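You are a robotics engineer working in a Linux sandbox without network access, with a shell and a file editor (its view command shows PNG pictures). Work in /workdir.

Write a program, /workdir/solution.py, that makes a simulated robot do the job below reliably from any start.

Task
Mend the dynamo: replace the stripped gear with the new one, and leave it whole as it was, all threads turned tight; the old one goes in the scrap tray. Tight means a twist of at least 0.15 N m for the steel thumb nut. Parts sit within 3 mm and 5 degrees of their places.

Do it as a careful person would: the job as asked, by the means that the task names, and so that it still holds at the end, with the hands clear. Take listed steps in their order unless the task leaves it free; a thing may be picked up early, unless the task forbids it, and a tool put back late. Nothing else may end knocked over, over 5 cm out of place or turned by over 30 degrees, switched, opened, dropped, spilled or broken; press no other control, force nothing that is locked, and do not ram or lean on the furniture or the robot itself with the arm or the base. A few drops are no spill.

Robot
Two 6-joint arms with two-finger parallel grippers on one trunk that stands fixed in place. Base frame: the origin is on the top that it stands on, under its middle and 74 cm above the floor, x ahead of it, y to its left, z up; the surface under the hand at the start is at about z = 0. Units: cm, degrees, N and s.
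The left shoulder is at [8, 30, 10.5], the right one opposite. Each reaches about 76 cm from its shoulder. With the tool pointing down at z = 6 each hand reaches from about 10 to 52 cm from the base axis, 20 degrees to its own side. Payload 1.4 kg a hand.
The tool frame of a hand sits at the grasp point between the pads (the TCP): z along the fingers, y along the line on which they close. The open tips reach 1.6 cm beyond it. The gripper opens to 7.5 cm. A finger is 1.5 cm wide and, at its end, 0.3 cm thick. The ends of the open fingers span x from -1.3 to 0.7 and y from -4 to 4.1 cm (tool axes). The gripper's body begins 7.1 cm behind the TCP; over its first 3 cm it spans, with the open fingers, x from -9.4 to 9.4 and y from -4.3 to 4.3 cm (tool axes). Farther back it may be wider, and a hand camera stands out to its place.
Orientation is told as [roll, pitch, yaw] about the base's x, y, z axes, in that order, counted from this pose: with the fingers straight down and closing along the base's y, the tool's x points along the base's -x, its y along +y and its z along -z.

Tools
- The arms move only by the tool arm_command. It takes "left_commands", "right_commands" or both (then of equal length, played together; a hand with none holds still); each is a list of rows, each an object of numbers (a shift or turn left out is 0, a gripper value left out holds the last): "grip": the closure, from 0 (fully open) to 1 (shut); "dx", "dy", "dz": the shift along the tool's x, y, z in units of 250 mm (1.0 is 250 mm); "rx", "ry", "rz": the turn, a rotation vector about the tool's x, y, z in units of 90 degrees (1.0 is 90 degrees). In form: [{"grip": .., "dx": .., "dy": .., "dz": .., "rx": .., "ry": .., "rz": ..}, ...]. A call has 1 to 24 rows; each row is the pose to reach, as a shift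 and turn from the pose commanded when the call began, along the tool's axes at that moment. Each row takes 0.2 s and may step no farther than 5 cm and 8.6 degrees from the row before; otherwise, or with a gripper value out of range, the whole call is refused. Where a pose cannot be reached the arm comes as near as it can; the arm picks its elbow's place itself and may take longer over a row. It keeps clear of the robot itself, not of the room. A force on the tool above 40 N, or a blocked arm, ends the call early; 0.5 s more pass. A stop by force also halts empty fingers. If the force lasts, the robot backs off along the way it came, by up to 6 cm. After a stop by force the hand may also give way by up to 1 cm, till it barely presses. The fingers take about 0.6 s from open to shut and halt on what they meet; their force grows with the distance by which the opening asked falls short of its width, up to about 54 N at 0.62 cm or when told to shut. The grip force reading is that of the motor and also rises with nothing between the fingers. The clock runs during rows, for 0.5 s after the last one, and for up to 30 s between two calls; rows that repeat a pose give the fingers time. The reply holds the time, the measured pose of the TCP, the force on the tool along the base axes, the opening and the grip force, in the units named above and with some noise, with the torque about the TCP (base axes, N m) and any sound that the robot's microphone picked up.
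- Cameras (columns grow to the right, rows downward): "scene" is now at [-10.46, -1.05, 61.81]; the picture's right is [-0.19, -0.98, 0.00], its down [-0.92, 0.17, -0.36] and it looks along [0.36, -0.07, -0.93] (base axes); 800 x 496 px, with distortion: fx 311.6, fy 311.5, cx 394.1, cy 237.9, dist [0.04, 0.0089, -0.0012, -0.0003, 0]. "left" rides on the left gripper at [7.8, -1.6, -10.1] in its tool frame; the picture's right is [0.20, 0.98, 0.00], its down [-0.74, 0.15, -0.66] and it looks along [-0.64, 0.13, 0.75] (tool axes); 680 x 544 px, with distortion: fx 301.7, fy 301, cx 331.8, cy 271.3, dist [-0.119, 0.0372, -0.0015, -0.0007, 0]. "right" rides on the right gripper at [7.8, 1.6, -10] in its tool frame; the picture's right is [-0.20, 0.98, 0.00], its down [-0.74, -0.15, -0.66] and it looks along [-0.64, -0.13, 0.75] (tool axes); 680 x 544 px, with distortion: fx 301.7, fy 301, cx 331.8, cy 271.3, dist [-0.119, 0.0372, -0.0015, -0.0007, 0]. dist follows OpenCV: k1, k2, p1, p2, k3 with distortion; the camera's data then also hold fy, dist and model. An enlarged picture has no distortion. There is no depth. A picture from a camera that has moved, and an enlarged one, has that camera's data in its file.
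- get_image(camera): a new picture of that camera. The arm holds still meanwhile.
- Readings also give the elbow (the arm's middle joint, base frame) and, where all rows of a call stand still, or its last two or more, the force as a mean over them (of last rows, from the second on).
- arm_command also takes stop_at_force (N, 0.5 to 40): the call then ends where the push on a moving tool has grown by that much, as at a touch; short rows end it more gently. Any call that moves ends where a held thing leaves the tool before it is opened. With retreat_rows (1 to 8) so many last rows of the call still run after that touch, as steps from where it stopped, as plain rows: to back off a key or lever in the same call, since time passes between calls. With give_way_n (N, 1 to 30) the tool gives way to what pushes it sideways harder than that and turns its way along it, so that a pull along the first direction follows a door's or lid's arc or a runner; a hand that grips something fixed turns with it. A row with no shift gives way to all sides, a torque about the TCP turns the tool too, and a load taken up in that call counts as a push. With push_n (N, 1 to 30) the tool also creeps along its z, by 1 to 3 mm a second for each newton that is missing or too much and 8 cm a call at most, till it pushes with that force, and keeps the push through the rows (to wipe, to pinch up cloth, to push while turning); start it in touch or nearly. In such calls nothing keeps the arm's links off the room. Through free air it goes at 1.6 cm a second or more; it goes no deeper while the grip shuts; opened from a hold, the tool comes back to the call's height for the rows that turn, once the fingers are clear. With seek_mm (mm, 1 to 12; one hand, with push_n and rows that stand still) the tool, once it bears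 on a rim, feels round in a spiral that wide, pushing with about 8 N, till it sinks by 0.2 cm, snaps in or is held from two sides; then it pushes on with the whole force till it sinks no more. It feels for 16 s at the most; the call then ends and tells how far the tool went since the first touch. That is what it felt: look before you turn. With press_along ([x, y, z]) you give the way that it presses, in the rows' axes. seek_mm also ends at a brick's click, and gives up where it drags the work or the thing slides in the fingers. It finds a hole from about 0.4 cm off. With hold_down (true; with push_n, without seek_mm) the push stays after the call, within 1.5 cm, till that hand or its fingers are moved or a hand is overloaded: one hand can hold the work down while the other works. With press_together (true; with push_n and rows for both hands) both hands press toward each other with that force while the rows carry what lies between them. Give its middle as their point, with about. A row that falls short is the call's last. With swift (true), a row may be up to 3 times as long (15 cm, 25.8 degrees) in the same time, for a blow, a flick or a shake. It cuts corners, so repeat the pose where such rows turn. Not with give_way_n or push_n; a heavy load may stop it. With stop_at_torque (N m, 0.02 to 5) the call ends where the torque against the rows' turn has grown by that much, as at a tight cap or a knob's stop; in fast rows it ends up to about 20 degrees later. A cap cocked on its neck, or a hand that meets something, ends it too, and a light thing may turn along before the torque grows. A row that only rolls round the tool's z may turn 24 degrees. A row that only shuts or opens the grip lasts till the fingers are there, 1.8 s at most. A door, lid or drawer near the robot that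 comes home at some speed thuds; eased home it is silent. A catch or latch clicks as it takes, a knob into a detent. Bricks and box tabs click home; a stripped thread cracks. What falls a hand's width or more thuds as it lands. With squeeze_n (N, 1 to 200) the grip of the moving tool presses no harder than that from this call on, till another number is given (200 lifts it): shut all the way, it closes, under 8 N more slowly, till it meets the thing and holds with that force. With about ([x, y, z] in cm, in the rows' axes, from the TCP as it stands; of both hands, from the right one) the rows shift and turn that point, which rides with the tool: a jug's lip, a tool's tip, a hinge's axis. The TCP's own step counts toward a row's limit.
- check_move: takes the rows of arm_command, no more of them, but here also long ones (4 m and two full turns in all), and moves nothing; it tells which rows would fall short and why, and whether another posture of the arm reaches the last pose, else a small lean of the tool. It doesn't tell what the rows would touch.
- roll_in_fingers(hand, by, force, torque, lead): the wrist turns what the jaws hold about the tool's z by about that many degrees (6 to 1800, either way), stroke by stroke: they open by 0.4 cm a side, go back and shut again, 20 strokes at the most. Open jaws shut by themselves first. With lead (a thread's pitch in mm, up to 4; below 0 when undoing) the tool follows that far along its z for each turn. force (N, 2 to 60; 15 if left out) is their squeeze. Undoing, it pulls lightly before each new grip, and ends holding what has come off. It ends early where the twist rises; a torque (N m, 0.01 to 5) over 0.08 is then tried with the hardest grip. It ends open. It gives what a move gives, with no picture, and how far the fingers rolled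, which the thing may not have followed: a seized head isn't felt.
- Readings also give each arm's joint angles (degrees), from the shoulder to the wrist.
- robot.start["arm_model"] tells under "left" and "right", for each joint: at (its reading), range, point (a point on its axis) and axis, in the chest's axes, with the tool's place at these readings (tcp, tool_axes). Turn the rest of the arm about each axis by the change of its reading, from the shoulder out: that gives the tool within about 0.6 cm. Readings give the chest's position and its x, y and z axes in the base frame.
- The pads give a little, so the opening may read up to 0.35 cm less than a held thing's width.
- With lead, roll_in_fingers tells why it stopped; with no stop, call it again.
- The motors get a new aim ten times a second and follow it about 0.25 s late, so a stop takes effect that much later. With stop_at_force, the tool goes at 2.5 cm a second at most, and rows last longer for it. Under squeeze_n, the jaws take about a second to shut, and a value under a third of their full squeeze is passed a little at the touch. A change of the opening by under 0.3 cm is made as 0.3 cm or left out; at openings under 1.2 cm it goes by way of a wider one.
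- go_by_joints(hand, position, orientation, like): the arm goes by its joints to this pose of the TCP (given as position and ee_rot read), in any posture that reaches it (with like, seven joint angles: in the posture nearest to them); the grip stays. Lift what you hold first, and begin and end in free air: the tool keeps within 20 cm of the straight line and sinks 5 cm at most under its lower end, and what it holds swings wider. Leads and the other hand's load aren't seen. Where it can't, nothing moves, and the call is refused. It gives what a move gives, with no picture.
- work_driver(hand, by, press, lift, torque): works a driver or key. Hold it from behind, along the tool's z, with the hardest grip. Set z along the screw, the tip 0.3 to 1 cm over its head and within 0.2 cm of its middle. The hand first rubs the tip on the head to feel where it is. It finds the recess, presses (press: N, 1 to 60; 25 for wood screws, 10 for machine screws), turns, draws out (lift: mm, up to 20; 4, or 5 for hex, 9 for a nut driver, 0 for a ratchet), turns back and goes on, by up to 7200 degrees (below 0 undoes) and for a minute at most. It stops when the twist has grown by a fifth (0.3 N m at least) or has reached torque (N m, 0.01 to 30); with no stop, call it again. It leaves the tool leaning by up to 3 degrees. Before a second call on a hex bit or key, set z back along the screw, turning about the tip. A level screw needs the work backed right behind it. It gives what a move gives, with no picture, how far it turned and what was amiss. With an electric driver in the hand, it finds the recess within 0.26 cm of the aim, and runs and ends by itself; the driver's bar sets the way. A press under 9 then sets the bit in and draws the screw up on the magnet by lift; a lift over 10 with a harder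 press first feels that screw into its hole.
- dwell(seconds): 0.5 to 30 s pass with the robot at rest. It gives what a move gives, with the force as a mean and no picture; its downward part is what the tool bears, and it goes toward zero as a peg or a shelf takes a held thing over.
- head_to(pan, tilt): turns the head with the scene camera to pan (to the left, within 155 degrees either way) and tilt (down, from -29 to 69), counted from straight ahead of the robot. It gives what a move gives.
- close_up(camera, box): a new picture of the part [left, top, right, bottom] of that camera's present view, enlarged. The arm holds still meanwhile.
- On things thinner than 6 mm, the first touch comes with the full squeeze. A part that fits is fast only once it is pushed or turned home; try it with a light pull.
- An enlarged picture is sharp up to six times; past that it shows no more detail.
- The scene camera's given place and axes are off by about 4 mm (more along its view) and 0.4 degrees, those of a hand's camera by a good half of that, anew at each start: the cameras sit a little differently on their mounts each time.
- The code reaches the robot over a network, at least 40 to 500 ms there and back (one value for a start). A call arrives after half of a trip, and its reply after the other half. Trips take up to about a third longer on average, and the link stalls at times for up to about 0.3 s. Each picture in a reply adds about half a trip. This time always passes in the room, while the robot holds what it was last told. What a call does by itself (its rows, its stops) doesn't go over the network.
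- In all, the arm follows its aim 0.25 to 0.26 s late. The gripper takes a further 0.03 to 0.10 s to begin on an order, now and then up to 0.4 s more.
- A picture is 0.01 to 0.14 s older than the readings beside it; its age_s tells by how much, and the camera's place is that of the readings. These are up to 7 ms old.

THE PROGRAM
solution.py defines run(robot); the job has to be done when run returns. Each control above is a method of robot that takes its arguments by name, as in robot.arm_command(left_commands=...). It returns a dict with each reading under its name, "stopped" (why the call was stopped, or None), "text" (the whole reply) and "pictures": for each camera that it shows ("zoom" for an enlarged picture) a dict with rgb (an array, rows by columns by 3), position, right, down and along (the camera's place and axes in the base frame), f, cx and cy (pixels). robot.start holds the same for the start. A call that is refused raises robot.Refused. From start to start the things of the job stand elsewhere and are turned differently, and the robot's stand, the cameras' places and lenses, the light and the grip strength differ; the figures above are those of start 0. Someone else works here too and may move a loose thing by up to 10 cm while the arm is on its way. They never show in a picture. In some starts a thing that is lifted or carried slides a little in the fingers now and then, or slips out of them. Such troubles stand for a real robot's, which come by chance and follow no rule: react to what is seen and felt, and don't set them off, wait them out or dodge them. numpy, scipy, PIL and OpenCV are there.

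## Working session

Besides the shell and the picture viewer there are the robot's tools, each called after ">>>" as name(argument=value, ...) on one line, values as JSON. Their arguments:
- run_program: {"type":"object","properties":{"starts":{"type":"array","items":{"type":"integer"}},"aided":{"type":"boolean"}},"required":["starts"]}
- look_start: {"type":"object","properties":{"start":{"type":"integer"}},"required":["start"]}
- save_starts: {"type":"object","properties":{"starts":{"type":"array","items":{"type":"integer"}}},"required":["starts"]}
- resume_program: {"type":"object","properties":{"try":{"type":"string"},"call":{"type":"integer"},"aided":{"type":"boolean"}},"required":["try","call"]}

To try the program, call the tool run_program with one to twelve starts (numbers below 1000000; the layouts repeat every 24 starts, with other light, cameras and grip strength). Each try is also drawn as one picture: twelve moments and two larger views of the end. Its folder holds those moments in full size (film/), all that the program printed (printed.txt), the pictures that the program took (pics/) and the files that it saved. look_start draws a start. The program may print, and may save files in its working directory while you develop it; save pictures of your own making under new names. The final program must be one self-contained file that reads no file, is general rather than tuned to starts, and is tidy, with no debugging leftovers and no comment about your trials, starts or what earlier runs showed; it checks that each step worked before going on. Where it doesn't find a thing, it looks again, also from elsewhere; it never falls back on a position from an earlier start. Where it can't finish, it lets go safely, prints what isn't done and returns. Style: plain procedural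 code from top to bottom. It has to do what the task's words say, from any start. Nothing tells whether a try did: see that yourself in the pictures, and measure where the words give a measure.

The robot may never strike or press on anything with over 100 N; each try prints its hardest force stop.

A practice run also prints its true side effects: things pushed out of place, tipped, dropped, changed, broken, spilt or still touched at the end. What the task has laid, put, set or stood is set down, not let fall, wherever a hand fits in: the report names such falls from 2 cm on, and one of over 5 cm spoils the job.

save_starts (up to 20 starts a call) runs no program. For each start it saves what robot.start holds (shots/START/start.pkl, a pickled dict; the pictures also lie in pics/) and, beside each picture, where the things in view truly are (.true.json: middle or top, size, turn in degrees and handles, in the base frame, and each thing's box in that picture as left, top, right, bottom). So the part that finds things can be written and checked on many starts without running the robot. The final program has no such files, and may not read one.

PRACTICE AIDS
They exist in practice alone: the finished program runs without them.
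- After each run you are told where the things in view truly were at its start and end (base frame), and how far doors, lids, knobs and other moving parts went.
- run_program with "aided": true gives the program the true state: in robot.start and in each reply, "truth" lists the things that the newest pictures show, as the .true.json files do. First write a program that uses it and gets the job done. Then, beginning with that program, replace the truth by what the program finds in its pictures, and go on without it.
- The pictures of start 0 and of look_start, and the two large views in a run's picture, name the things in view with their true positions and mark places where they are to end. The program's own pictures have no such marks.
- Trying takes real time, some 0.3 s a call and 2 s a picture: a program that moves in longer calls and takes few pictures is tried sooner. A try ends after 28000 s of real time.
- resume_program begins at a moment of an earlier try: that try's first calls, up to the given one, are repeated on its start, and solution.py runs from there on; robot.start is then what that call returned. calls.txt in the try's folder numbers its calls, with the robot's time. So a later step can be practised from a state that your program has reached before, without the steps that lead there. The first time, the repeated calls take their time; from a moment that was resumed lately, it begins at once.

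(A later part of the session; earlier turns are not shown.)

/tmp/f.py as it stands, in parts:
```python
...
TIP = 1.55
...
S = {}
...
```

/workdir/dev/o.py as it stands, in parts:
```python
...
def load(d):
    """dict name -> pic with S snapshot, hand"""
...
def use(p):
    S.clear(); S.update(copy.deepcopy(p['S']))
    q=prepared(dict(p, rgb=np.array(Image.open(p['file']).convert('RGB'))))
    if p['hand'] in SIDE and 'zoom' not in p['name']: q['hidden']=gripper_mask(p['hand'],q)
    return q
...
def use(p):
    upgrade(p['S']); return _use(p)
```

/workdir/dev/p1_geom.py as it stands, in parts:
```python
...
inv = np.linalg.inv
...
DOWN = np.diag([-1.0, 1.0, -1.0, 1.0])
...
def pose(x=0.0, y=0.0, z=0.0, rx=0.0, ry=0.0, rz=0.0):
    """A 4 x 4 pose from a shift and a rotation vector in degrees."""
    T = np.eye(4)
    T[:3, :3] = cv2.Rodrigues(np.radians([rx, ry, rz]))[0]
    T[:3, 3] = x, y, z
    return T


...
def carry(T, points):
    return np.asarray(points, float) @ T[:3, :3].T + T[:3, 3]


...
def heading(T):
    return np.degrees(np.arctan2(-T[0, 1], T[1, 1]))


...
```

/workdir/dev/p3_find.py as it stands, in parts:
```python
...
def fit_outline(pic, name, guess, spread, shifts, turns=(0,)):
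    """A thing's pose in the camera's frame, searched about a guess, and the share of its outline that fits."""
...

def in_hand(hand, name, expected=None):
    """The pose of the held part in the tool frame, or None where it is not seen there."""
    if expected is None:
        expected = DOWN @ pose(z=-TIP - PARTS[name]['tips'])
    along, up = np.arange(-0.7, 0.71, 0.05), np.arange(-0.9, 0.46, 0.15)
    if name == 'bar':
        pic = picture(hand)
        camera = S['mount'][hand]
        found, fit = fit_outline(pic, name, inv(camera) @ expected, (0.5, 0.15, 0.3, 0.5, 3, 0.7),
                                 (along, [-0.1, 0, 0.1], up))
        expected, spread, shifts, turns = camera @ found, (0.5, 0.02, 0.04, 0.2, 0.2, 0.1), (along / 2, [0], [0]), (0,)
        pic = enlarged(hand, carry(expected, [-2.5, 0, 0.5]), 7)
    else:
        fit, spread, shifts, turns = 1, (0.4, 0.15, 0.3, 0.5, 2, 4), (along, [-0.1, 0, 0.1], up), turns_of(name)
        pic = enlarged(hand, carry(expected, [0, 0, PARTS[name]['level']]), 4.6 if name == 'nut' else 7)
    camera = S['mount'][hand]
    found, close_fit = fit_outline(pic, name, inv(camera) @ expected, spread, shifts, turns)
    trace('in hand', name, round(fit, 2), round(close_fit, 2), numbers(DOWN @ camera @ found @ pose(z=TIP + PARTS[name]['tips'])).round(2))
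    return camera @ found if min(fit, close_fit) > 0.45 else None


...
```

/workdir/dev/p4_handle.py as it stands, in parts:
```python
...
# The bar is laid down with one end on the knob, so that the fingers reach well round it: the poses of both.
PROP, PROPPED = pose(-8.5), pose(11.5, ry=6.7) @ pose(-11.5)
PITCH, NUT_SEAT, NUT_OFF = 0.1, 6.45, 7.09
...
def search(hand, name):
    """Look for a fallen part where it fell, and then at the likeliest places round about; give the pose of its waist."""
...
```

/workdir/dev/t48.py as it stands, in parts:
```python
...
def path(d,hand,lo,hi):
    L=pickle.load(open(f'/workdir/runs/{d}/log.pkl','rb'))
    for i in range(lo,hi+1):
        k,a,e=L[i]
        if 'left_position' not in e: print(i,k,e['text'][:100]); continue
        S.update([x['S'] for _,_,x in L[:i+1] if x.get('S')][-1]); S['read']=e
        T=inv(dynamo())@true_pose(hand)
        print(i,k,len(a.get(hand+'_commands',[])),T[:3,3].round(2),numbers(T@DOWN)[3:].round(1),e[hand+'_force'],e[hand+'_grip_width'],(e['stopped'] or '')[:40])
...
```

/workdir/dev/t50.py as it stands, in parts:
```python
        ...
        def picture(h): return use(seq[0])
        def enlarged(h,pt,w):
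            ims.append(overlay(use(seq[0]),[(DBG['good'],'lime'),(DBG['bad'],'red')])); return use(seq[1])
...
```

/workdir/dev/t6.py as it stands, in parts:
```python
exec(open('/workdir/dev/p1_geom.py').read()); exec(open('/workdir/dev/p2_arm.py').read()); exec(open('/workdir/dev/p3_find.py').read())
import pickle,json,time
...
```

```bash
cd /workdir/dev; cat p1_geom.py p2_arm.py
```

```text
"""Mend the dynamo: take off the knob, the thumb nuts and the cover bar, lay the stripped gear in the scrap tray,
fit the new gear and put everything back. Lengths are in cm and angles in degrees; poses are 4 x 4 matrices."""

import cv2
import numpy as np
from scipy.linalg import block_diag
from scipy.ndimage import map_coordinates
from scipy.spatial.transform import Rotation

inv = np.linalg.inv
SIDE = {'left': 1.0, 'right': -1.0}
FOOT = {'left': (6.0, 30.0), 'right': (6.0, -30.0)}
DOWN = np.diag([-1.0, 1.0, -1.0, 1.0])
JOINT_LIMITS = np.array([[-148, 148], [-88, 118], [2, 175], [-88, 88], [2, 178], [-118, 118]], float)


# ---------------------------------------------------------------- geometry

def pose(x=0.0, y=0.0, z=0.0, rx=0.0, ry=0.0, rz=0.0):
    """A 4 x 4 pose from a shift and a rotation vector in degrees."""
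    T = np.eye(4)
    T[:3, :3] = cv2.Rodrigues(np.radians([rx, ry, rz]))[0]
    T[:3, 3] = x, y, z
    return T


def numbers(T):
    """The inverse of pose()."""
    return np.r_[T[:3, 3], Rotation.from_matrix(T[:3, :3]).as_rotvec(degrees=True)]


def carry(T, points):
    return np.asarray(points, float) @ T[:3, :3].T + T[:3, 3]


def unit(v):
    return v / np.maximum(np.linalg.norm(v, axis=-1, keepdims=True), 1e-9)


def wrap(angle, period=360.0):
    return (angle + period / 2) % period - period / 2


def heading(T):
    return np.degrees(np.arctan2(-T[0, 1], T[1, 1]))


def lean_of(T):
    return np.degrees(np.arccos(np.clip(T[2, 2], -1, 1)))


def upright(x, y, z, yaw):
    """The pose of a hand that points straight down."""
    return pose(x, y, z, rz=yaw) @ DOWN


def jacobian(function, x, step=1e-3):
    at = function(x)
    return at, np.stack([(function(x + d) - at) / step for d in np.eye(len(x)) * step], 1)


def forward(hand, q):
    s = SIDE[hand]
    return (pose(*FOOT[hand], 10.5, rz=-s * q[0]) @ pose(2, ry=q[1]) @ pose(z=26.4, ry=q[2] - 90)
            @ pose(24.5, 0, 6, ry=q[3] - 90) @ pose(z=-7.4, rx=s * (q[4] - 90)) @ pose(rz=s * q[5])
            @ pose(-4.44, 0, -16.6) @ DOWN)


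def backward(hand, T):
    """The joint angles that give a pose with the hand pointing roughly down."""
    s = SIDE[hand]
    U = T @ DOWN
    wrist = carry(U, [4.44, 0, 16.6]) - [*FOOT[hand], 10.5]
    swing = np.degrees(np.arctan2(wrist[1], wrist[0]))
    pitch, lean, roll = Rotation.from_matrix((pose(rz=-swing) @ U)[:3, :3]).as_euler('YXZ', degrees=True)
    r = np.hypot(wrist[0], wrist[1]) - 2 + 7.4 * np.sin(np.radians(pitch))
    z = wrist[2] + 7.4 * np.cos(np.radians(pitch))
    upper, fore, span = 26.4, np.hypot(24.5, 6), np.hypot(r, z)
    at_shoulder = np.degrees(np.arccos(np.clip((upper ** 2 + span ** 2 - fore ** 2) / (2 * upper * span), -1, 1)))
    at_elbow = np.degrees(np.arccos(np.clip((upper ** 2 + fore ** 2 - span ** 2) / (2 * upper * fore), -1, 1)))
    shoulder = np.degrees(np.arctan2(r, z)) - at_shoulder
    elbow = 180 - at_elbow + np.degrees(np.arctan2(6, 24.5))
    return np.array([-s * swing, shoulder, elbow, pitch + 180 - shoulder - elbow, 90 + s * lean, s * roll])


def joint_margin(q):
    return min((q - JOINT_LIMITS[:, 0]).min(), (JOINT_LIMITS[:, 1] - q).min())


# ---------------------------------------------------------------- pictures

def camera_pose(pic):
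    u, _, vt = np.linalg.svd(np.array([pic['right'], pic['down'], pic['along']], float).T)
    T = pose(*pic['position'])
    T[:3, :3] = u @ vt
    return T


def project(pic, points):
    depth = np.maximum(points[..., 2], 0.5)
    x, y = points[..., 0] / depth, points[..., 1] / depth
    if pic.get('dist') is not None:
        k1, k2, p1, p2, k3 = pic['dist']
        r2 = np.minimum(x * x + y * y, 3.0)
        k = 1 + r2 * (k1 + r2 * (k2 + r2 * k3))
        x, y = (x * k + 2 * p1 * x * y + p2 * (r2 + 2 * x * x),
                y * k + p1 * (r2 + 2 * y * y) + 2 * p2 * x * y)
    return np.stack([pic['f'] * x + pic['cx'], pic.get('fy', pic['f']) * y + pic['cy']], -1)


def sample(image, pixels):
    if image.ndim == 3:
        return np.stack([sample(image[..., c], pixels) for c in range(image.shape[2])], -1)
    return map_coordinates(image, [pixels[..., 1], pixels[..., 0]], order=1, mode='nearest')


def within(pic, pixels, margin=6):
    rows, columns = pic['rgb'].shape[:2]
    return ((pixels > margin) & (pixels < [columns - margin, rows - margin])).all(-1)


def in_view(pic, pixels):
    return within(pic, pixels) & (sample(pic['hidden'], pixels) < 0.5)


def prepared(pic):
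    """The picture with its colour as floats and with maps of its blueness, darkness, tone and hidden parts."""
    colour = np.asarray(pic['rgb'], np.float32)
    soft = cv2.GaussianBlur(colour, (0, 0), 0.7)
    blue = (soft[..., 2] - soft[..., 0]) / (soft[..., 2] + soft[..., 0] + 20)
    return dict(pic, colour=colour, soft=soft, blue=blue, dark=-np.log(soft.mean(2) + 10), tone=np.log(soft + 25),
                hidden=np.zeros_like(blue))


def edge_normals(pic, T, points, outward, along):
    """The pixels of outline points and the outward normals there."""
    at = project(pic, carry(T, points))
    tangent = unit(project(pic, carry(T, points + 0.02 * along)) - at)
    normal = np.stack([tangent[:, 1], -tangent[:, 0]], -1)
    sign = np.sign(np.sum(normal * (project(pic, carry(T, points + 0.02 * outward)) - at), -1))
    return at, normal * sign[:, None]


def find_steps(feature, at, normal, reach, inside=-np.inf, outside=np.inf):
    """Along each normal, the place and the size of the largest fall of a map, or change of a colour."""
    k = 6
    t = np.arange(-reach - k / 2, reach + k / 2 + 0.01, 0.5)
    values = np.atleast_3d(sample(feature, at[:, None] + normal[:, None] * t[:, None]))
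    sums = np.cumsum(np.pad(values, ((0, 0), (1, 0), (0, 0))), 1)
    i = np.arange(k, len(t) - k)
    before, after = (sums[:, i] - sums[:, i - k]) / k, (sums[:, i + k + 1] - sums[:, i + 1]) / k
    if feature.ndim == 3:
        fall = np.linalg.norm(before - after, axis=-1)
    else:
        before, after = before[..., 0], after[..., 0]
        fall = (before - after) * (before > np.reshape(inside, (-1, 1))) * (after < np.reshape(outside, (-1, 1)))
    best = (fall * (1 - 0.3 * np.abs(t[i]) / reach)).argmax(1)
    return t[i][best], fall[np.arange(len(at)), best]


def sharpen_steps(pic, at, normal, offset):
    """The same places to a fraction of a pixel, from the colours on both sides."""
    t = np.linspace(-3, 3, 25)
    profile = sample(pic['colour'], at[:, None] + normal[:, None] * (offset[:, None] + t)[..., None])
    inner, outer = profile[:, :4].mean(1), profile[:, -4:].mean(1)
    change = inner - outer
    share = np.einsum('ijk,ik->ij', profile - outer[:, None], change) / (np.sum(change ** 2, 1)[:, None] + 1e-6)
    return offset + (np.clip(share, 0, 1).mean(1) - 0.5) * 6.25


def robust_fit(misfit, x, scale, prior, steps=5):
    """Least squares that disregards outliers; prior is the inverse covariance of x about zero."""
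    for _ in range(steps):
        error, J = jacobian(misfit, x)
        weight = 1 / (1 + (error / scale) ** 2) ** 2 / scale ** 2
        information = J.T @ (J * weight[:, None]) + prior
        x = x - np.linalg.solve(information, J.T @ (weight * error) + prior @ x)
    return x, misfit(x), information


def box_outline(low, high, radius, eye, gap=0.35):
    """Points, outward normals and directions along the outline of a box with rounded edges."""
    low, high = np.array(low, float) + radius, np.array(high, float) - radius
    found = []
    for a in range(3):
        b, c = (a + 1) % 3, (a + 2) % 3
        for sb, sc in ((-1, -1), (-1, 1), (1, -1), (1, 1)):
            corner = np.zeros(3)
            corner[b], corner[c] = (high if sb > 0 else low)[b], (high if sc > 0 else low)[c]
            sight = (eye - corner) * (np.arange(3) != a)
            sine = radius / max(np.linalg.norm(sight), radius)
            for s in (-1, 1):
                normal = s * np.cross(unit(sight), np.eye(3)[a]) * np.sqrt(1 - sine ** 2) + unit(sight) * sine
                if normal[b] * sb > 0 and normal[c] * sc > 0:
                    for t in np.linspace(low[a] + 0.1, high[a] - 0.1, max(2, int((high[a] - low[a]) / gap))):
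                        found.append([corner + radius * normal + t * np.eye(3)[a], normal, np.eye(3)[a]])
    return np.array(found).transpose(1, 0, 2)


def cogs(count, root, tip, root_angle=1.0, tip_angle=0.0, points=120):
    """The outline of a toothed wheel, with a tooth on its x axis."""
    a = (np.arange(points) + 0.5) * 360 / points
    before, r, after = np.interp(np.abs(wrap(a + [[-0.1], [0], [0.1]], 360 / count)), [tip_angle, root_angle], [tip, root])
    slope = (after - before) / np.radians(0.2)
    radial = np.stack([np.cos(np.radians(a)), np.sin(np.radians(a))], 1)
    return radial * r[:, None], unit(radial * r[:, None] - radial[:, ::-1] * [-1, 1] * slope[:, None])


def circle(radius, x=0.0, points=40):
    places, outward = cogs(1, radius, radius, points=points)
    return places + [x, 0], outward


def line(start, end, points):
    return np.linspace(start, end, points), np.tile(unit(np.subtract(end, start))[::-1] * [1, -1], (points, 1))


def shape(*walls):
    """Upright walls, each an outline with its lower and upper level, as rows of x, y, normal, low and high."""
    return np.vstack([np.c_[places, outward, np.tile(levels, (len(places), 1))] for (places, outward), *levels in walls])


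def wall_outline(walls, eye):
    """Points, outward normals and directions along the outline of such walls."""
    facing = np.sum(walls[:, 2:4] * (eye[:2] - walls[:, :2]), 1) > 0
    zero = np.zeros(len(walls))
    return (np.c_[walls[:, :2], np.where(facing, walls[:, 4], walls[:, 5])], np.c_[walls[:, 2:4], zero],
            np.c_[-walls[:, 3], walls[:, 2], zero])


# ---------------------------------------------------------------- what is known of the robot and the room

# The ends of straight stretches of the left hand's open fingers' outline, in the tool frame.
FINGER_EDGES = np.array([
    [0.580, -4.483, -1.268, 0.578, -4.071, 1.006], [0.582, -5.705, -4.180, 0.594, -4.752, -1.917],
    [-0.997, -3.682, 0.841, -2.777, -3.774, -0.808], [0.656, 4.077, 1.073, 0.664, 4.482, -1.248],
    [0.677, 4.728, -1.885, 0.684, 5.684, -4.192], [-2.644, 3.830, -0.893, -0.967, 3.761, 0.926],
    [-0.334, 3.755, 1.435, 0.452, 3.791, 1.523]]).reshape(-1, 2, 3)
FINGER_HULL = np.array([[x, y, z] for z, xs, ys in ((1.65, (-0.7, 0.8), (0, 0.5)), (-4.4, (-6.6, 0.8), (0, 2.9)),
                                                    (-7.5, (-9.4, -1), (0, 3.2))) for x in xs for y in ys])
BODY_HULL = np.array([[x, y, z] for x in (-9.4, -1.4) for y in (-5.2, 5.2) for z in (-5.4, -9)])
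TIP = 1.55
# The outlines of the trunk's foot and of the near end of the left arm's plate.
ROBOT_FEET = np.vstack([circle(5.2)[0], line((2.4, 20), (9.6, 20), 20)[0], line((9.6, 20), (9.6, 30), 20)[0]])
CASE_LOW, CASE_HIGH = (-12.25, -5.5, 0.0), (12.25, 5.5, 3.8)

# The state of the filter: for each arm six lasting joint errors, six passing ones (play) and a
# shift; then the dynamo's x, y and heading.
ARM_SLOT = {'left': 0, 'right': 15}
LASTING = np.array([0.6, 0.8, 0.7, 2.8, 2.0, 2.8])
PASSING = np.array([0.16, 0.07, 0.07, 0.12, 0.12, 0.15])
S = {}


class Trouble(Exception):
    """A step that did not work and could not be made good."""


class Slipped(Exception):
    """What a hand held has left it."""


def begin(robot):
    S.update(robot=robot, read=robot.start, state=np.zeros(33), mount={}, lens=robot.start['pictures'], place={},
             held=dict.fromkeys(SIDE), span={}, fallen=set(), heard='')
    S['doubt'] = {hand: arm_cover(hand) for hand in SIDE}
    S['cover'] = block_diag(S['doubt']['left'], S['doubt']['right'], np.eye(3))
    for hand in SIDE:
        S['mount'][hand] = inv(read_pose(hand)) @ camera_pose(robot.start['pictures'][hand])


def arm_cover(hand):
    """The covariance of an arm's errors: where the hand stands at first, they tilt it but hardly shift it."""
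    mix = np.eye(15)
    mix[12:, :6] = -jacobian(lambda q: forward(hand, q)[:3, 3], backward(hand, read_pose(hand)))[1]
    return mix @ np.diag(np.r_[LASTING, PASSING, 0.5, 0.5, 0.4] ** 2) @ mix.T


def read_pose(hand):
    T = pose(*S['read'][hand + '_position'])
    T[:3, :3] = Rotation.from_euler('xyz', S['read'][hand + '_ee_rot'], degrees=True).as_matrix()
    return T @ DOWN


def opening(hand):
    return S['read'][hand + '_grip_width']


def true_pose(hand, state=None):
    """Where the hand truly is, given its readings and its joints' errors."""
    e = (S['state'] if state is None else state)[ARM_SLOT[hand]:]
    q = backward(hand, read_pose(hand))
    return pose(*e[12:15]) @ forward(hand, q + e[:6] + e[6:12])


def joints_for(hand, T):
    """The joint readings at which the hand truly has this pose."""
    e = S['state'][ARM_SLOT[hand]:]
    return backward(hand, pose(*-e[12:15]) @ T) - e[:6] - e[6:12]


def winding(hand, T):
    """A pose's heading as the joints make it up, which does not wrap round."""
    q = joints_for(hand, T)
    return SIDE[hand] * (q[5] - q[0])


def dynamo(state=None):
    x, y, yaw = (S['state'] if state is None else state)[-3:]
    return pose(x, y, rz=yaw)


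def loosen_dynamo(shift, turn):
    S['cover'][-3:, -3:] += np.diag([shift, shift, turn]) ** 2


def loosen_arm(hand, share):
    slot = slice(ARM_SLOT[hand], ARM_SLOT[hand] + 15)
    S['cover'][slot, slot] += share ** 2 * S['doubt'][hand]


def note_motion(hand, before):
    """Let the filter forget the joints' play, by as much as the arm has moved."""
    moved = np.abs(backward(hand, read_pose(hand)) - backward(hand, before)).max()
    keep = np.exp(-0.1 - moved / 10)
    slot = np.arange(6) + ARM_SLOT[hand] + 6
    scale = np.ones_like(S['state'])
    scale[slot] = keep
    S['state'] *= scale
    S['cover'] *= np.outer(scale, scale)
    S['cover'][slot, slot] += PASSING ** 2 * (1 - keep ** 2)
    S['cover'][slot - 6, slot - 6] += 0.0002 * moved


# ---------------------------------------------------------------- moving

def act(hand, control, /, **arguments):
    before = read_pose(hand)
    S['read'] = getattr(S['robot'], control)(**arguments)
    S['heard'] += str(S['read'].get('heard') or '')
    note_motion(hand, before)
    odd(hand, control, arguments)
    if S['held'][hand] and opening(hand) < S['span'][hand] - 0.6:
        lose(hand)
    return S['read']


def lose(hand):
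    """Note that the held part has fallen, and about where."""
    name, here = S['held'][hand], true_pose(hand)
    S['held'][hand] = None
    S['place'][hand, name] = pose(*here[:2, 3], rz=wrap(heading(here) + 70, 180) - 70)
    raise Slipped(f'the {name} has slipped out of the {hand} hand')


def row_of(step):
    return dict(zip(('dx', 'dy', 'dz', 'rx', 'ry', 'rz'), map(float, step / [25, 25, 25, 90, 90, 90])))


def send(hand, steps, grip=None, **options):
    """Play poses that are given in the frame of the tool as it is now."""
    rows = [row_of(numbers(step)) | ({} if grip is None else {'grip': float(grip)}) for step in steps]
    return act(hand, 'arm_command', **{hand + '_commands': rows}, **options)


def from_foot(hand, place):
    """The distance and the bearing of a place from an arm's foot."""
    x, y = place[:2] - FOOT[hand]
    return np.hypot(x, y), np.degrees(np.arctan2(y, x))


def way_round(hand, start, goal):
    """Poses on an arc about the arm's foot, where the straight way would pass too near to it."""
    (r0, a0), (r1, a1) = from_foot(hand, start[:3, 3]), from_foot(hand, goal[:3, 3])
    nearest = min(from_foot(hand, place)[0] for place in np.linspace(start[:3, 3], goal[:3, 3], 21))
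    if nearest > min(15.5, r0 - 1, r1 - 1):
        return []
    ends = [a0, wrap(heading(start) - a0)], [a1, wrap(heading(goal) - a1)]
    return [pose(*FOOT[hand], rz=bearing) @ upright(18, 0, goal[2, 3], roll)
            for bearing, roll in np.linspace(*ends, int(abs(a1 - a0) // 55) + 3)[1:-1]]


def reachable(hand, goal):
    """Whether the hand can come down to this pose from above."""
    q = joints_for(hand, goal)
    if joint_margin(q) < 0 or abs(q[5]) > 108:
        return False
    here, above, rows = true_pose(hand), upright(*goal[:2, 3], 11, heading(goal)), []
    for T in way_round(hand, here, above) + [above, goal]:
        step = numbers(inv(read_pose(hand)) @ forward(hand, joints_for(hand, T)))
        if abs(step[5] + winding(hand, T) - winding(hand, here)) > 180:
            step[3:] -= 360 * unit(step[3:])
        rows.append(row_of(step))
    verdict = S['robot'].check_move(**{hand + '_commands': rows})['text']
    return str(len(rows)) not in verdict.split('(')[0]


def move(hand, goal, pace=2.5, spin=7.5, rest=0, pivot=(0, 0, 0), **options):
    """Go to a true pose, a pivot in the tool frame on a straight line; tell whether the move ran to its end."""
    for _ in range(4):
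        here, origin = true_pose(hand), inv(read_pose(hand))
        shift = carry(goal, pivot) - carry(here, pivot)
        turn = winding(hand, goal) - winding(hand, here)
        lean = numbers(inv(here) @ pose(rz=-turn) @ goal)[3:]
        count = int(max(1, np.ceil(np.linalg.norm(shift) / pace), np.ceil((abs(turn) + np.linalg.norm(lean)) / spin)))
        steps = []
        for f in np.arange(1, min(count, 24 - rest) + 1) / count:
            T = pose(rz=turn * f) @ here @ pose(0, 0, 0, *lean * f)
            T[:3, 3] = carry(here, pivot) + shift * f - T[:3, :3] @ pivot
            q = np.clip(joints_for(hand, T), JOINT_LIMITS[:, 0] + 0.5, JOINT_LIMITS[:, 1] - 0.5)
            steps.append(origin @ forward(hand, q))
        reply = send(hand, steps + steps[-1:] * rest, **options)
        if reply['stopped'] or 'out of reach' in reply['text']:
            return False
        if len(steps) == count:
            return True
    return False


def set_opening(hand, width):
    send(hand, [np.eye(4)], grip=1 - width / 7.5, squeeze_n=200)


def shut(hand, force):
    send(hand, [np.eye(4)] * 3, grip=1, squeeze_n=force)
    return opening(hand)


# ---------------------------------------------------------------- looking

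def picture(camera):
    pic = prepared(S['robot'].get_image(camera=camera)['pictures'][camera])
    if camera in SIDE:
        pic['hidden'] = gripper_mask(camera, pic)
    return pic


def gripper_mask(hand, pic):
    mask = np.zeros(pic['rgb'].shape[:2], np.uint8)
    finger = FINGER_HULL + [0, opening(hand) / 2, 0]
    for hull in (finger, finger * [1, -1, 1], BODY_HULL):
        cv2.fillConvexPoly(mask, cv2.convexHull(project(pic, carry(inv(S['mount'][hand]), hull)).astype(np.int32)), 1)
    return mask.astype(np.float32)


def enlarged(hand, point, width):
    """A close-up of a point that is given in the tool frame, about so many centimetres wide."""
    lens = S['lens'][hand]
    rows, columns = lens['rgb'].shape[:2]
    point = carry(inv(S['mount'][hand]), point)
    size = np.clip(width * lens['f'] / point[2], columns / 6, columns) * np.array([1, rows / columns])
    corner = np.clip(project(lens, point) - size / 2, 0, [columns, rows] - size)
    box = [int(round(v)) for v in np.r_[corner, corner + size]]
    return prepared(S['robot'].close_up(camera=hand, box=box)['pictures']['zoom'])


def hand_camera(hand, state=None):
    return true_pose(hand, state) @ S['mount'][hand]


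def fit_mount(hand, pic):
    """Find where the camera sits on the hand from the outline of the open fingers."""
    edges = FINGER_EDGES * [1, SIDE[hand], 1]
    t = np.linspace(0, 1, 20)[:, None]
    points = (edges[:, :1] * (1 - t) + edges[:, 1:] * t).reshape(-1, 3)
    along = np.repeat(unit(edges[:, 1] - edges[:, 0]), 20, 0)

    def pixels(x, points):
        return project(pic, carry(inv(pose(*x) @ S['mount'][hand]), points))

    x = np.zeros(3)
    for reach in (20, 10, 5, 2, 2):
        at = pixels(x, points)
        normal = SIDE[hand] * unit(pixels(x, points + 0.02 * along) - at)[:, ::-1] * [1, -1]
        offset, fall = find_steps(pic['dark'], at, normal, reach, inside=-4.6)
        seen = at + normal * (sharpen_steps(pic, at, normal, offset) if reach < 5 else offset)[:, None]
        x, error, _ = robust_fit(lambda x: np.sum((pixels(x, points) - seen) * normal, 1)[fall > 0.25],
                                 x, max(reach / 3, 0.5), np.eye(3) / 0.5 ** 2)
    S['mount'][hand] = pose(*x) @ S['mount'][hand]
    return np.sum(np.abs(error) < 0.7) > 100


def fit_case(pic, guess, prior, reaches, x=np.zeros(6)):
    """Fit the case's outline from a guess of its pose in the camera's frame; give the step from that guess, the
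    information in it and the number of points that fit, which is none where the outline runs through even colour."""
    for reach in reaches:
        T = pose(*x) @ guess
        points, outward, along = box_outline(CASE_LOW, CASE_HIGH, 0.25, inv(T)[:3, 3])
        at, normal = edge_normals(pic, T, points, outward, along)
        top = (points[:, 2] > 3) & (along[:, 2] == 0)
        offset, fall = find_steps(pic['blue'], at, normal, reach, np.where(top, 0.12, -0.15), np.where(top, 0.05, -0.12))
        seen = at + normal * (sharpen_steps(pic, at, normal, offset) if reach < 5 else offset)[:, None]
        use = in_view(pic, seen) & (fall > np.where(top, 0.2, 0.1)) & (carry(T, points)[:, 2] > 2)
        weight = np.where(top, 1, 0.2)
        x, error, information = robust_fit(
            lambda x: (weight * np.sum((project(pic, carry(pose(*x) @ guess, points)) - seen) * normal, 1))[use],
            x, reach / 3 if reach > 3 else 0.4, prior)
    sides = sample(pic['blue'], np.array([at - 3 * normal, at + 3 * normal]))
    astray = ((sides > 0.15).all(0) | (sides < -0.12).all(0) & top) & in_view(pic, at)
    return x, information, int(np.sum((np.abs(error) < 0.6) * np.where(top[use], 1, 0.5))) * (astray.sum() < 9)


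def prior_about(T, spread):
    """The inverse covariance of a step pose(*x) @ T, from the spreads along and about T's own axes."""
    J = jacobian(lambda x: numbers(T @ pose(*x) @ inv(T)), np.zeros(6))[1]
    return inv(J @ np.diag(spread) ** 2 @ J.T)


def sight_case(hand, pic, most_surprise=4.0):
    """Correct the filter by the case's outline in a hand's picture; tell whether that was found."""
    def case_in_camera(state):
        return inv(hand_camera(hand, state)) @ dynamo(state)

    guess = case_in_camera(S['state'])
    J = jacobian(lambda state: numbers(case_in_camera(state) @ inv(guess)), S['state'])[1]
    spread = J @ S['cover'] @ J.T + np.eye(6) * 1e-6
    blur = 300 * np.radians(np.sqrt(np.trace(spread[3:, 3:]))) + 15 * np.sqrt(np.trace(spread[:3, :3]))
    reaches = [r for r in (40, 25, 15, 8) if r < 5 * blur] + [4, 3, 3]
    variances, axes = np.linalg.eigh(spread)
    strides = 1.5 * (axes * np.sqrt(np.abs(variances))).T[2:] if blur > 15 else np.zeros((0, 6))
    fits = [fit_case(pic, guess, inv(spread), reaches, first) for first in [np.zeros(6), *strides, *-strides]]
    x, information, count = max(fits, key=lambda fit: fit[2])
    surprise = np.sqrt(x @ inv(spread) @ x)
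    if surprise > 3.5 or count < 60: trace('case', hand, count, 'surprise', round(surprise, 1), x.round(2))
    if count < 42 or surprise > most_surprise:
        return False
    gain = S['cover'] @ J.T @ inv(spread)
    S['state'] = S['state'] + gain @ x
    cover = S['cover'] - gain @ (spread - inv(information)) @ gain.T
    S['cover'] = (cover + cover.T) / 2
    return True
```

```bash
cd /workdir/dev; mkdir -p old/v046 && cp p*.py old/v046/; grep -n "in_hand(" p*.py; python3 - <<'E'
s=open('p3_find.py').read()
a=s.index("def in_hand(hand, name, expected=None):"); b=s.index("    else:\n        fit, spread, shifts, turns = 1,")
new='''def in_hand(hand, name, expected):
    """The pose of the held part in the tool frame, or None where it is not seen there."""
    along, up, camera = np.arange(-0.7, 0.71, 0.05), np.arange(-0.9, 0.46, 0.15), S['mount'][hand]
    if name == 'bar':
        pic = picture(hand)
        x, _, z = (DOWN @ expected)[:3, 3]
        square = inv(camera) @ DOWN @ pose(x, 0.06, z, rz=180 * round(heading(DOWN @ expected) / 180))
        fits = [fit_outline(pic, name, square @ pose(ry=pitch), (0.5, 0.15, 0.3, 0.5, 3, 0.7), (along, [0], up))
                for pitch in np.arange(-4.5, 6.1, 1.5)]
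        found, fit = max(fits, key=lambda fit: fit[1])
        expected, spread, shifts, turns = camera @ found, (0.5, 0.02, 0.04, 0.2, 0.2, 0.1), (along / 2, [0], [0]), (0,)
        pic = enlarged(hand, carry(expected, [-2.5, 0, 0.5]), 7)
'''
s=s[:a]+new+s[b:]
s=s.replace("""4.6 if name == 'nut' else 7)
    camera = S['mount'][hand]
""","""4.6 if name == 'nut' else 7)
""")
open('p3_find.py','w').write(s)
s=open('p4_handle.py').read()
s=s.replace("pose(11.5, ry=6.7)","pose(11.5, ry=7.2)")
open('p4_handle.py','w').write(s)
E
sed -n '/^def in_hand/,/^def level_on/p' p3_find.py; cat o.py; grep -n "in hand bar" ../tries/046*/printed.txt 2>/dev/null | head -5; ls ..
```

```text
p3_find.py:263:def in_hand(hand, name, expected=None):
p4_handle.py:383:            held = held if name == 'bar' and awkward(held) else in_hand(hand, name, held)
p4_handle.py:416:    found = in_hand(hand, name, held)
p4_handle.py:419:        found = in_hand(hand, name, held)
def in_hand(hand, name, expected):
    """The pose of the held part in the tool frame, or None where it is not seen there."""
    along, up, camera = np.arange(-0.7, 0.71, 0.05), np.arange(-0.9, 0.46, 0.15), S['mount'][hand]
    if name == 'bar':
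        pic = picture(hand)
        x, _, z = (DOWN @ expected)[:3, 3]
        square = inv(camera) @ DOWN @ pose(x, 0.06, z, rz=180 * round(heading(DOWN @ expected) / 180))
        fits = [fit_outline(pic, name, square @ pose(ry=pitch), (0.5, 0.15, 0.3, 0.5, 3, 0.7), (along, [0], up))
                for pitch in np.arange(-4.5, 6.1, 1.5)]
        found, fit = max(fits, key=lambda fit: fit[1])
        expected, spread, shifts, turns = camera @ found, (0.5, 0.02, 0.04, 0.2, 0.2, 0.1), (along / 2, [0], [0]), (0,)
        pic = enlarged(hand, carry(expected, [-2.5, 0, 0.5]), 7)
    else:
        fit, spread, shifts, turns = 1, (0.4, 0.15, 0.3, 0.5, 2, 4), (along, [-0.1, 0, 0.1], up), turns_of(name)
        pic = enlarged(hand, carry(expected, [0, 0, PARTS[name]['level']]), 4.6 if name == 'nut' else 7)
    found, close_fit = fit_outline(pic, name, inv(camera) @ expected, spread, shifts, turns)
    trace('in hand', name, round(fit, 2), round(close_fit, 2), numbers(DOWN @ camera @ found @ pose(z=TIP + PARTS[name]['tips'])).round(2))
    return camera @ found if min(fit, close_fit) > 0.45 else None


def level_on_axis(hand, name, home):
import glob as _g
for _f in sorted(_g.glob('/workdir/dev/p[0-9]_*.py')): exec(open(_f).read())
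import pickle, json, glob, copy
from PIL import Image, ImageDraw
np.set_printoptions(linewidth=200, suppress=True, precision=3)
def trace(*a): print(*a)
def load(d):
    """dict name -> pic with S snapshot, hand"""
    d='/workdir/runs/'+d
    L = pickle.load(open(d + '/log.pkl', 'rb')); out = {}; last=None
    files = {c: sorted(glob.glob(f'{d}/pics/*_{c}.png'),key=lambda f:int(f.split('/')[-1].split('_')[0])) for c in ('left', 'right', 'scene', 'zoom')}
    n={c:sum(c in e['pics'] for _,_,e in L) for c in files}
    for c in files: files[c]=files[c][len(files[c])-n[c]:] if n[c]<=len(files[c]) else [None]*(n[c]-len(files[c]))+files[c]
    base=next((e['S'].get('base',0) for _,_,e in L if e.get('S')),0)
    for i, (k, a, e) in enumerate(L):
        for c, p in e['pics'].items():
            f = files[c].pop(0)
            if f is None or e['S'] is None: continue
            p = dict(p); p['file']=f; p['name'] = f.split('/')[-1][:-4]; p['hand'] = a.get('camera', c); p['S']=e['S']; p['call']=i+base; p['truth']=e.get('truth')
            out[p['name']]=p
    return out
def use(p):
    S.clear(); S.update(copy.deepcopy(p['S']))
    q=prepared(dict(p, rgb=np.array(Image.open(p['file']).convert('RGB'))))
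    if p['hand'] in SIDE and 'zoom' not in p['name']: q['hidden']=gripper_mask(p['hand'],q)
    return q
def overlay(pic, sets, z=1):
    m = Image.fromarray(pic['rgb']).resize((pic['rgb'].shape[1] * z, pic['rgb'].shape[0] * z), Image.BICUBIC); d = ImageDraw.Draw(m)
    for px, col in sets:
        for x, y in (np.asarray(px).reshape(-1, 2) + 0.5) * z - 0.5: d.rectangle([x - 0.6, y - 0.6, x + 0.6, y + 0.6], fill=col)
    d.text((3,3),pic.get('name',''),fill='yellow')
    return m
def sheet(ims, cols=3, out='/tmp/a.png', w=None):
    if w: ims=[m.resize((w,int(m.height*w/m.width)),Image.LANCZOS) for m in ims]
    w=max(m.width for m in ims); h=max(m.height for m in ims); W=Image.new('RGB',(w*cols,h*((len(ims)+cols-1)//cols)))
    for i,m in enumerate(ims): W.paste(m,((i%cols)*w,(i//cols)*h))
    W.save(out)
def ortho(pic,cam,z,c,half,n=500,tick=0.5):
    g,col,seen=plan_view(pic,cam,z,np.array(c)-half,np.array(c)+half,2*half/n)
    m=Image.fromarray(np.uint8(col*seen[...,None]).transpose(1,0,2)[::-1]); d=ImageDraw.Draw(m)
    for t in np.arange(-np.floor(half/tick),np.floor(half/tick)+1)*tick:
        p=(t+half)/2/half*n; d.line([p,n/2-3,p,n/2+3],fill='cyan'); d.line([n/2-3,p,n/2+3,p],fill='cyan')
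    d.text((3,3),f"{pic['name']} z={z}",fill='yellow'); return m
def upgrade(s):
    """old 29-state snapshot -> 33"""
    if len(s['state'])==29:
        M=np.zeros((33,29)); idx=list(range(12))+[14]+list(range(15,27))+[29]+[30,31,32]
        M[idx,range(29)]=1; s['state']=M@s['state']; s['cover']=M@s['cover']@M.T
_use=use
def use(p):
    upgrade(p['S']); return _use(p)
dev
pics
runs
shots
solution.py
start0
```

```bash
cd /workdir/dev; cat > t52.py <<'E'
exec(open('o.py').read())
import sys,re,time,os
DBG={}
for d in sorted(os.listdir('/workdir/runs')):
    if not d.startswith(sys.argv[1]) or not os.path.isdir('/workdir/runs/'+d): continue
    old=[l.strip() for l in open('/workdir/runs/'+d+'/printed.txt') if 'in hand bar' in l]
    P={p['call']:p for p in load(d).values()}
    calls=[c for c in sorted(P) if 'zoom' in P[c]['name'] and P[c]['S']['held']['left']=='bar' and c-1 in P]
    print(d,len(old),len(calls))
    for c,l in zip(calls,old):
        v=np.array(re.search(r'\[(.*)\]',l[l.index('in hand'):]).group(1).split(),float)
        seq=[P[c-1],P[c]]
        def picture(h): return use(seq[0])
        def enlarged(h,pt,w): return use(seq[1])
        use(seq[0]); print(' OLD',l[l.index('in hand'):]); t=time.time(); print(' new ',end='')
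        in_hand('left','bar',DOWN@pose(*v)@pose(z=-TIP+0.9))
    print(time.time()-t)
E
python3 t52.py 046
```

```text
046_start1 0 4Traceback (most recent call last):
  File "/workdir/dev/t52.py", line 17, in <module>
    print(time.time()-t)
                      ^
NameError: name 't' is not defined
```

```bash
cd /workdir/dev; ls ../runs/046_start1; cat tr.sh; cat dev.py; cat full.py inj.py r2.py r4.py
```

```text
calls.txt
ck_0.pkl
ck_1.pkl
ck_10.pkl
ck_2.pkl
ck_3.pkl
ck_4.pkl
ck_5.pkl
ck_6.pkl
ck_7.pkl
ck_8.pkl
ck_9.pkl
film
film.png
log.pkl
pics
printed.txt
solution.py
trace.txt
#!/bin/bash
grep -v 'settle\|^  File\|^    \|\] case \|turned\|grip nut' /workdir/runs/$1/trace.txt | cut -c1-${2:-170}


import pickle, copy, time as _time, os
np.set_printoptions(linewidth=200, suppress=True, precision=3)
LOG = []
T0=_time.time()
def trace(*a):
    with open('trace.txt', 'a') as f: print(f"[{len(LOG)+S.get('base',0)} {S['read']['time']:.0f}s w{_time.time()-T0:.0f}]", *a, file=f)
def checkpoint(name):
    pickle.dump(({k: v for k, v in S.items() if k != 'robot'}, len(LOG) + S.get('base', 0)), open(f'ck_{name}.pkl', 'wb'))
def relens():
    S.setdefault('place', {})
    if 'lens' not in S: S['lens'] = pickle.load(open('/workdir/shots/0/start.pkl', 'rb'))['pictures']
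def restore(robot, path):
    d, n = pickle.load(open(path, 'rb')); S.update(d); S['robot'] = robot; S['base'] = n; relens(); S.setdefault('doubt', {h: arm_cover(h) for h in SIDE}); S.setdefault('span', {}); S.setdefault('fallen', set())
def restore_log(robot, d, call):
    L = pickle.load(open(d + '/log.pkl', 'rb')); base = next(e['S'].get('base', 0) for _, _, e in L if e.get('S'))
    snap = [e['S'] for _, _, e in L[:call - base + 1] if e.get('S')][-1]
    S.update(snap); S['robot'] = robot; S['base'] = call; relens()
    S['read'] = [e for _, _, e in L[:call - base + 1] if 'left_position' in e][-1]
def show(h, tag=''):
    r = S['read']; extra = [l for l in r['text'].split('\n') if not l.startswith(('right_', 'left_', 'chest', 'head', 'time', 'left joints', 'right joints', 'stops so far'))]
    T = inv(dynamo()) @ true_pose(h)
    trace(tag, 'at', T[:3, 3].round(2), numbers(T @ DOWN)[3:].round(1), 'F', r[h + '_force'], 'T', r[h + '_torque'], 'w', r[h + '_grip_width'], r[h + '_finger_force'], (r['stopped'] or '')[:70], extra or '')
def truth(name, r=None):
    return [(t.get('centre'), t.get('yaw'), t.get('tilt'), t.get('foot_top_z')) for t in (r or LOG[-1][2]).get('truth', []) if t['name'] == name]
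class Spy:
    def __init__(self, robot): self._r = robot; self.start = robot.start; self.Refused = robot.Refused
    def __getattr__(self, name):
        f = getattr(self._r, name)
        def call(**kw):
            if len(LOG) > 1200 or _time.time() - T0 > 2700: raise RuntimeError('budget')
            r = f(**kw)
            e = {k: v for k, v in r.items() if k != 'pictures'}
            e['pics'] = {c: {k: v for k, v in p.items() if k != 'rgb'} for c, p in r.get('pictures', {}).items()}
            e['S'] = copy.deepcopy({k: v for k, v in S.items() if k not in ('robot','lens')}) if e['pics'] else None
            if e['S']: e['S']['read'] = {k: v for k, v in e['S']['read'].items() if k != 'pictures'}
            LOG.append((name, kw, e))
            return r
        return call
def dev_run(robot, body):
    try: body(Spy(robot))
    except Exception as e:
        import traceback
        trace(traceback.format_exc()[-1200:]); print('CRASH', repr(e)[:100])
    finally:
        s = {k: v for k, v in robot.start.items() if k != 'pictures'}
        s['pics'] = {c: {k: v for k, v in p.items() if k != 'rgb'} for c, p in robot.start.get('pictures', {}).items()}; s['S'] = None
        pickle.dump([('start', {}, s)] + LOG, open('log.pkl', 'wb'))
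def zoom_at(h,P,w):
    return enlarged(h,carry(inv(true_pose(h))@dynamo(),P),w)
def odd(hand, control, a):
    r = S['read']; st = r.get('stopped') or ''
    expected = ('changed by as much' in st and 'stop_at_force' in a) or 'torque grew' in st
    extra = [l for l in r['text'].split('\n') if not l.startswith(('right_', 'left_', 'chest', 'head', 'time', 'left joints', 'right joints', 'stops so far', 'stopped', 'hardest press'))]
    if (st and not expected) or extra: trace('ODD', hand, true_pose(hand)[:3, 3].round(1), st[:200], [e[:200] for e in extra], 'w', opening(hand), 'F', r[hand + '_force'])
def steps_from(robot, first=0, last=99):
    import traceback
    for i, (text, step) in list(enumerate(STEPS))[first:last]:
        checkpoint(str(i)); trace('=====', i, text)
        try: step()
        except Exception as e:
            trace(traceback.format_exc()[-900:]); trace('FAILED', i, text, e); print('FAILED', i, text, e)
        else: continue
        for h in SIDE: stand_down(h)
        return
    trace('ALL DONE'); print('ALL DONE')
TN={'knob':'hand knob','nut':'steel thumb nut','bar':'cover bar','new gear':'new gear','old gear':'stripped gear'}
def truth_near(name, T):
    ts=[t for _,_,e in LOG[-6:] for t in e.get('truth',[]) if t['name']==TN[name] and e['pics']]
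    if not ts: return None
    t=min(ts[::-1],key=lambda t:np.linalg.norm(np.array(t['centre'][:2])-T[:2,3])); return t['centre'],t['tilt']
def keep(hand,name,near,views,score,waist):
    pickle.dump(dict(hand=hand,name=name,near=near,views=views,score=score,waist=waist,truth=truth_near(name,waist),state=S['state'],call=len(LOG)+S.get('base',0)),open(f"insp_{len(LOG)+S.get('base',0)}.pkl",'wb'))
def body(robot):
    begin(robot); steps_from(robot)
def run(robot): dev_run(robot,body)
INJ={}
_move=move
def move(hand,goal,*a,**kw):
    name=S['held'][hand]; plan=INJ.get((hand,name)); here=true_pose(hand)
    if name and plan and here[2,3]>9.5 and np.linalg.norm(goal[:2,3]-here[:2,3])>1.5 and (hand,name) not in S['fallen']:
        plan[0][0]-=1
        if plan[0][0]<0:
            _,f,tip=plan.pop(0)
            T=pose(rz=(winding(hand,goal)-winding(hand,here))*f)@here; T[:3,3]=here[:3,3]*(1-f)+goal[:3,3]*f
            _move(hand,T)
            if tip: _move(hand,T@pose(ry=tip))
            S['held'][hand]=None; set_opening(hand,PARTS[name]['width']+1.8); send(hand,[np.eye(4)]*3)
            if tip: _move(hand,T)
            S['robot'].get_image(camera=hand)
            trace('INJECTED',hand,name,T[:3,3].round(1),tip,truth_near(name,T))
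            S['held'][hand]=name; lose(hand)
    return _move(hand,goal,*a,**kw)
def body(robot):
    begin(robot); rng=np.random.default_rng(int(robot.start['pictures']['scene']['rgb'].sum()))
    keys={1:('left','knob'),2:('left','nut'),3:('right','nut'),4:('left','bar'),5:('right','old gear'),6:('left','new gear'),7:('left','bar'),8:('left','nut'),9:('right','nut'),10:('left','knob')}
    chosen=rng.choice(list(keys),3,replace=False)
    def wrapped(i,step):
        def f():
            INJ.clear()
            if i in chosen:
                name=keys[i][1]; n={'bar':3,'nut':1}.get(name,2)
                tip=0 if rng.random()<0.4 else rng.choice([-1,1])*(rng.integers(5,15) if name=="bar" else rng.integers(20,40))
                INJ[keys[i]]=[[rng.integers(0,n),rng.uniform(0.1,0.9),tip]]
            step()
        return f
    STEPS[:]=[(t,wrapped(i,s)) for i,(t,s) in enumerate(STEPS)]
    trace('chosen',sorted(chosen)); steps_from(robot)
def run(robot): dev_run(robot,body)
def body(robot):
    begin(robot); rng=np.random.default_rng(int(robot.start['pictures']['scene']['rgb'].sum()))
    keys={1:('left','knob'),2:('left','nut'),3:('right','nut'),4:('left','bar'),5:('right','old gear'),6:('left','new gear'),7:('left','bar'),8:('left','nut'),9:('right','nut'),10:('left','knob')}
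    chosen=[4,7]+[int(rng.choice([1,2,3,5,6,8,9,10]))]*(rng.random()<OTHERS)
    def wrapped(i,step):
        def f():
            INJ.clear()
            if i in chosen:
                name=keys[i][1]; n={'bar':3,'nut':1}.get(name,2)
                k=rng.integers(0,n) if name!='bar' else rng.choice([0,0,0,1]) if i==4 else rng.choice([1,2,2,2])
                INJ[keys[i]]=[[k,rng.uniform(0.05,0.95),0 if rng.random()<0.7 else rng.choice([-1,1])*rng.integers(5,15)]]
            step()
        return f
    STEPS[:]=[(t,wrapped(i,s)) for i,(t,s) in enumerate(STEPS)]
    trace('chosen',sorted(chosen)); steps_from(robot)
OTHERS=0.0
def run(robot): dev_run(robot,body)
```

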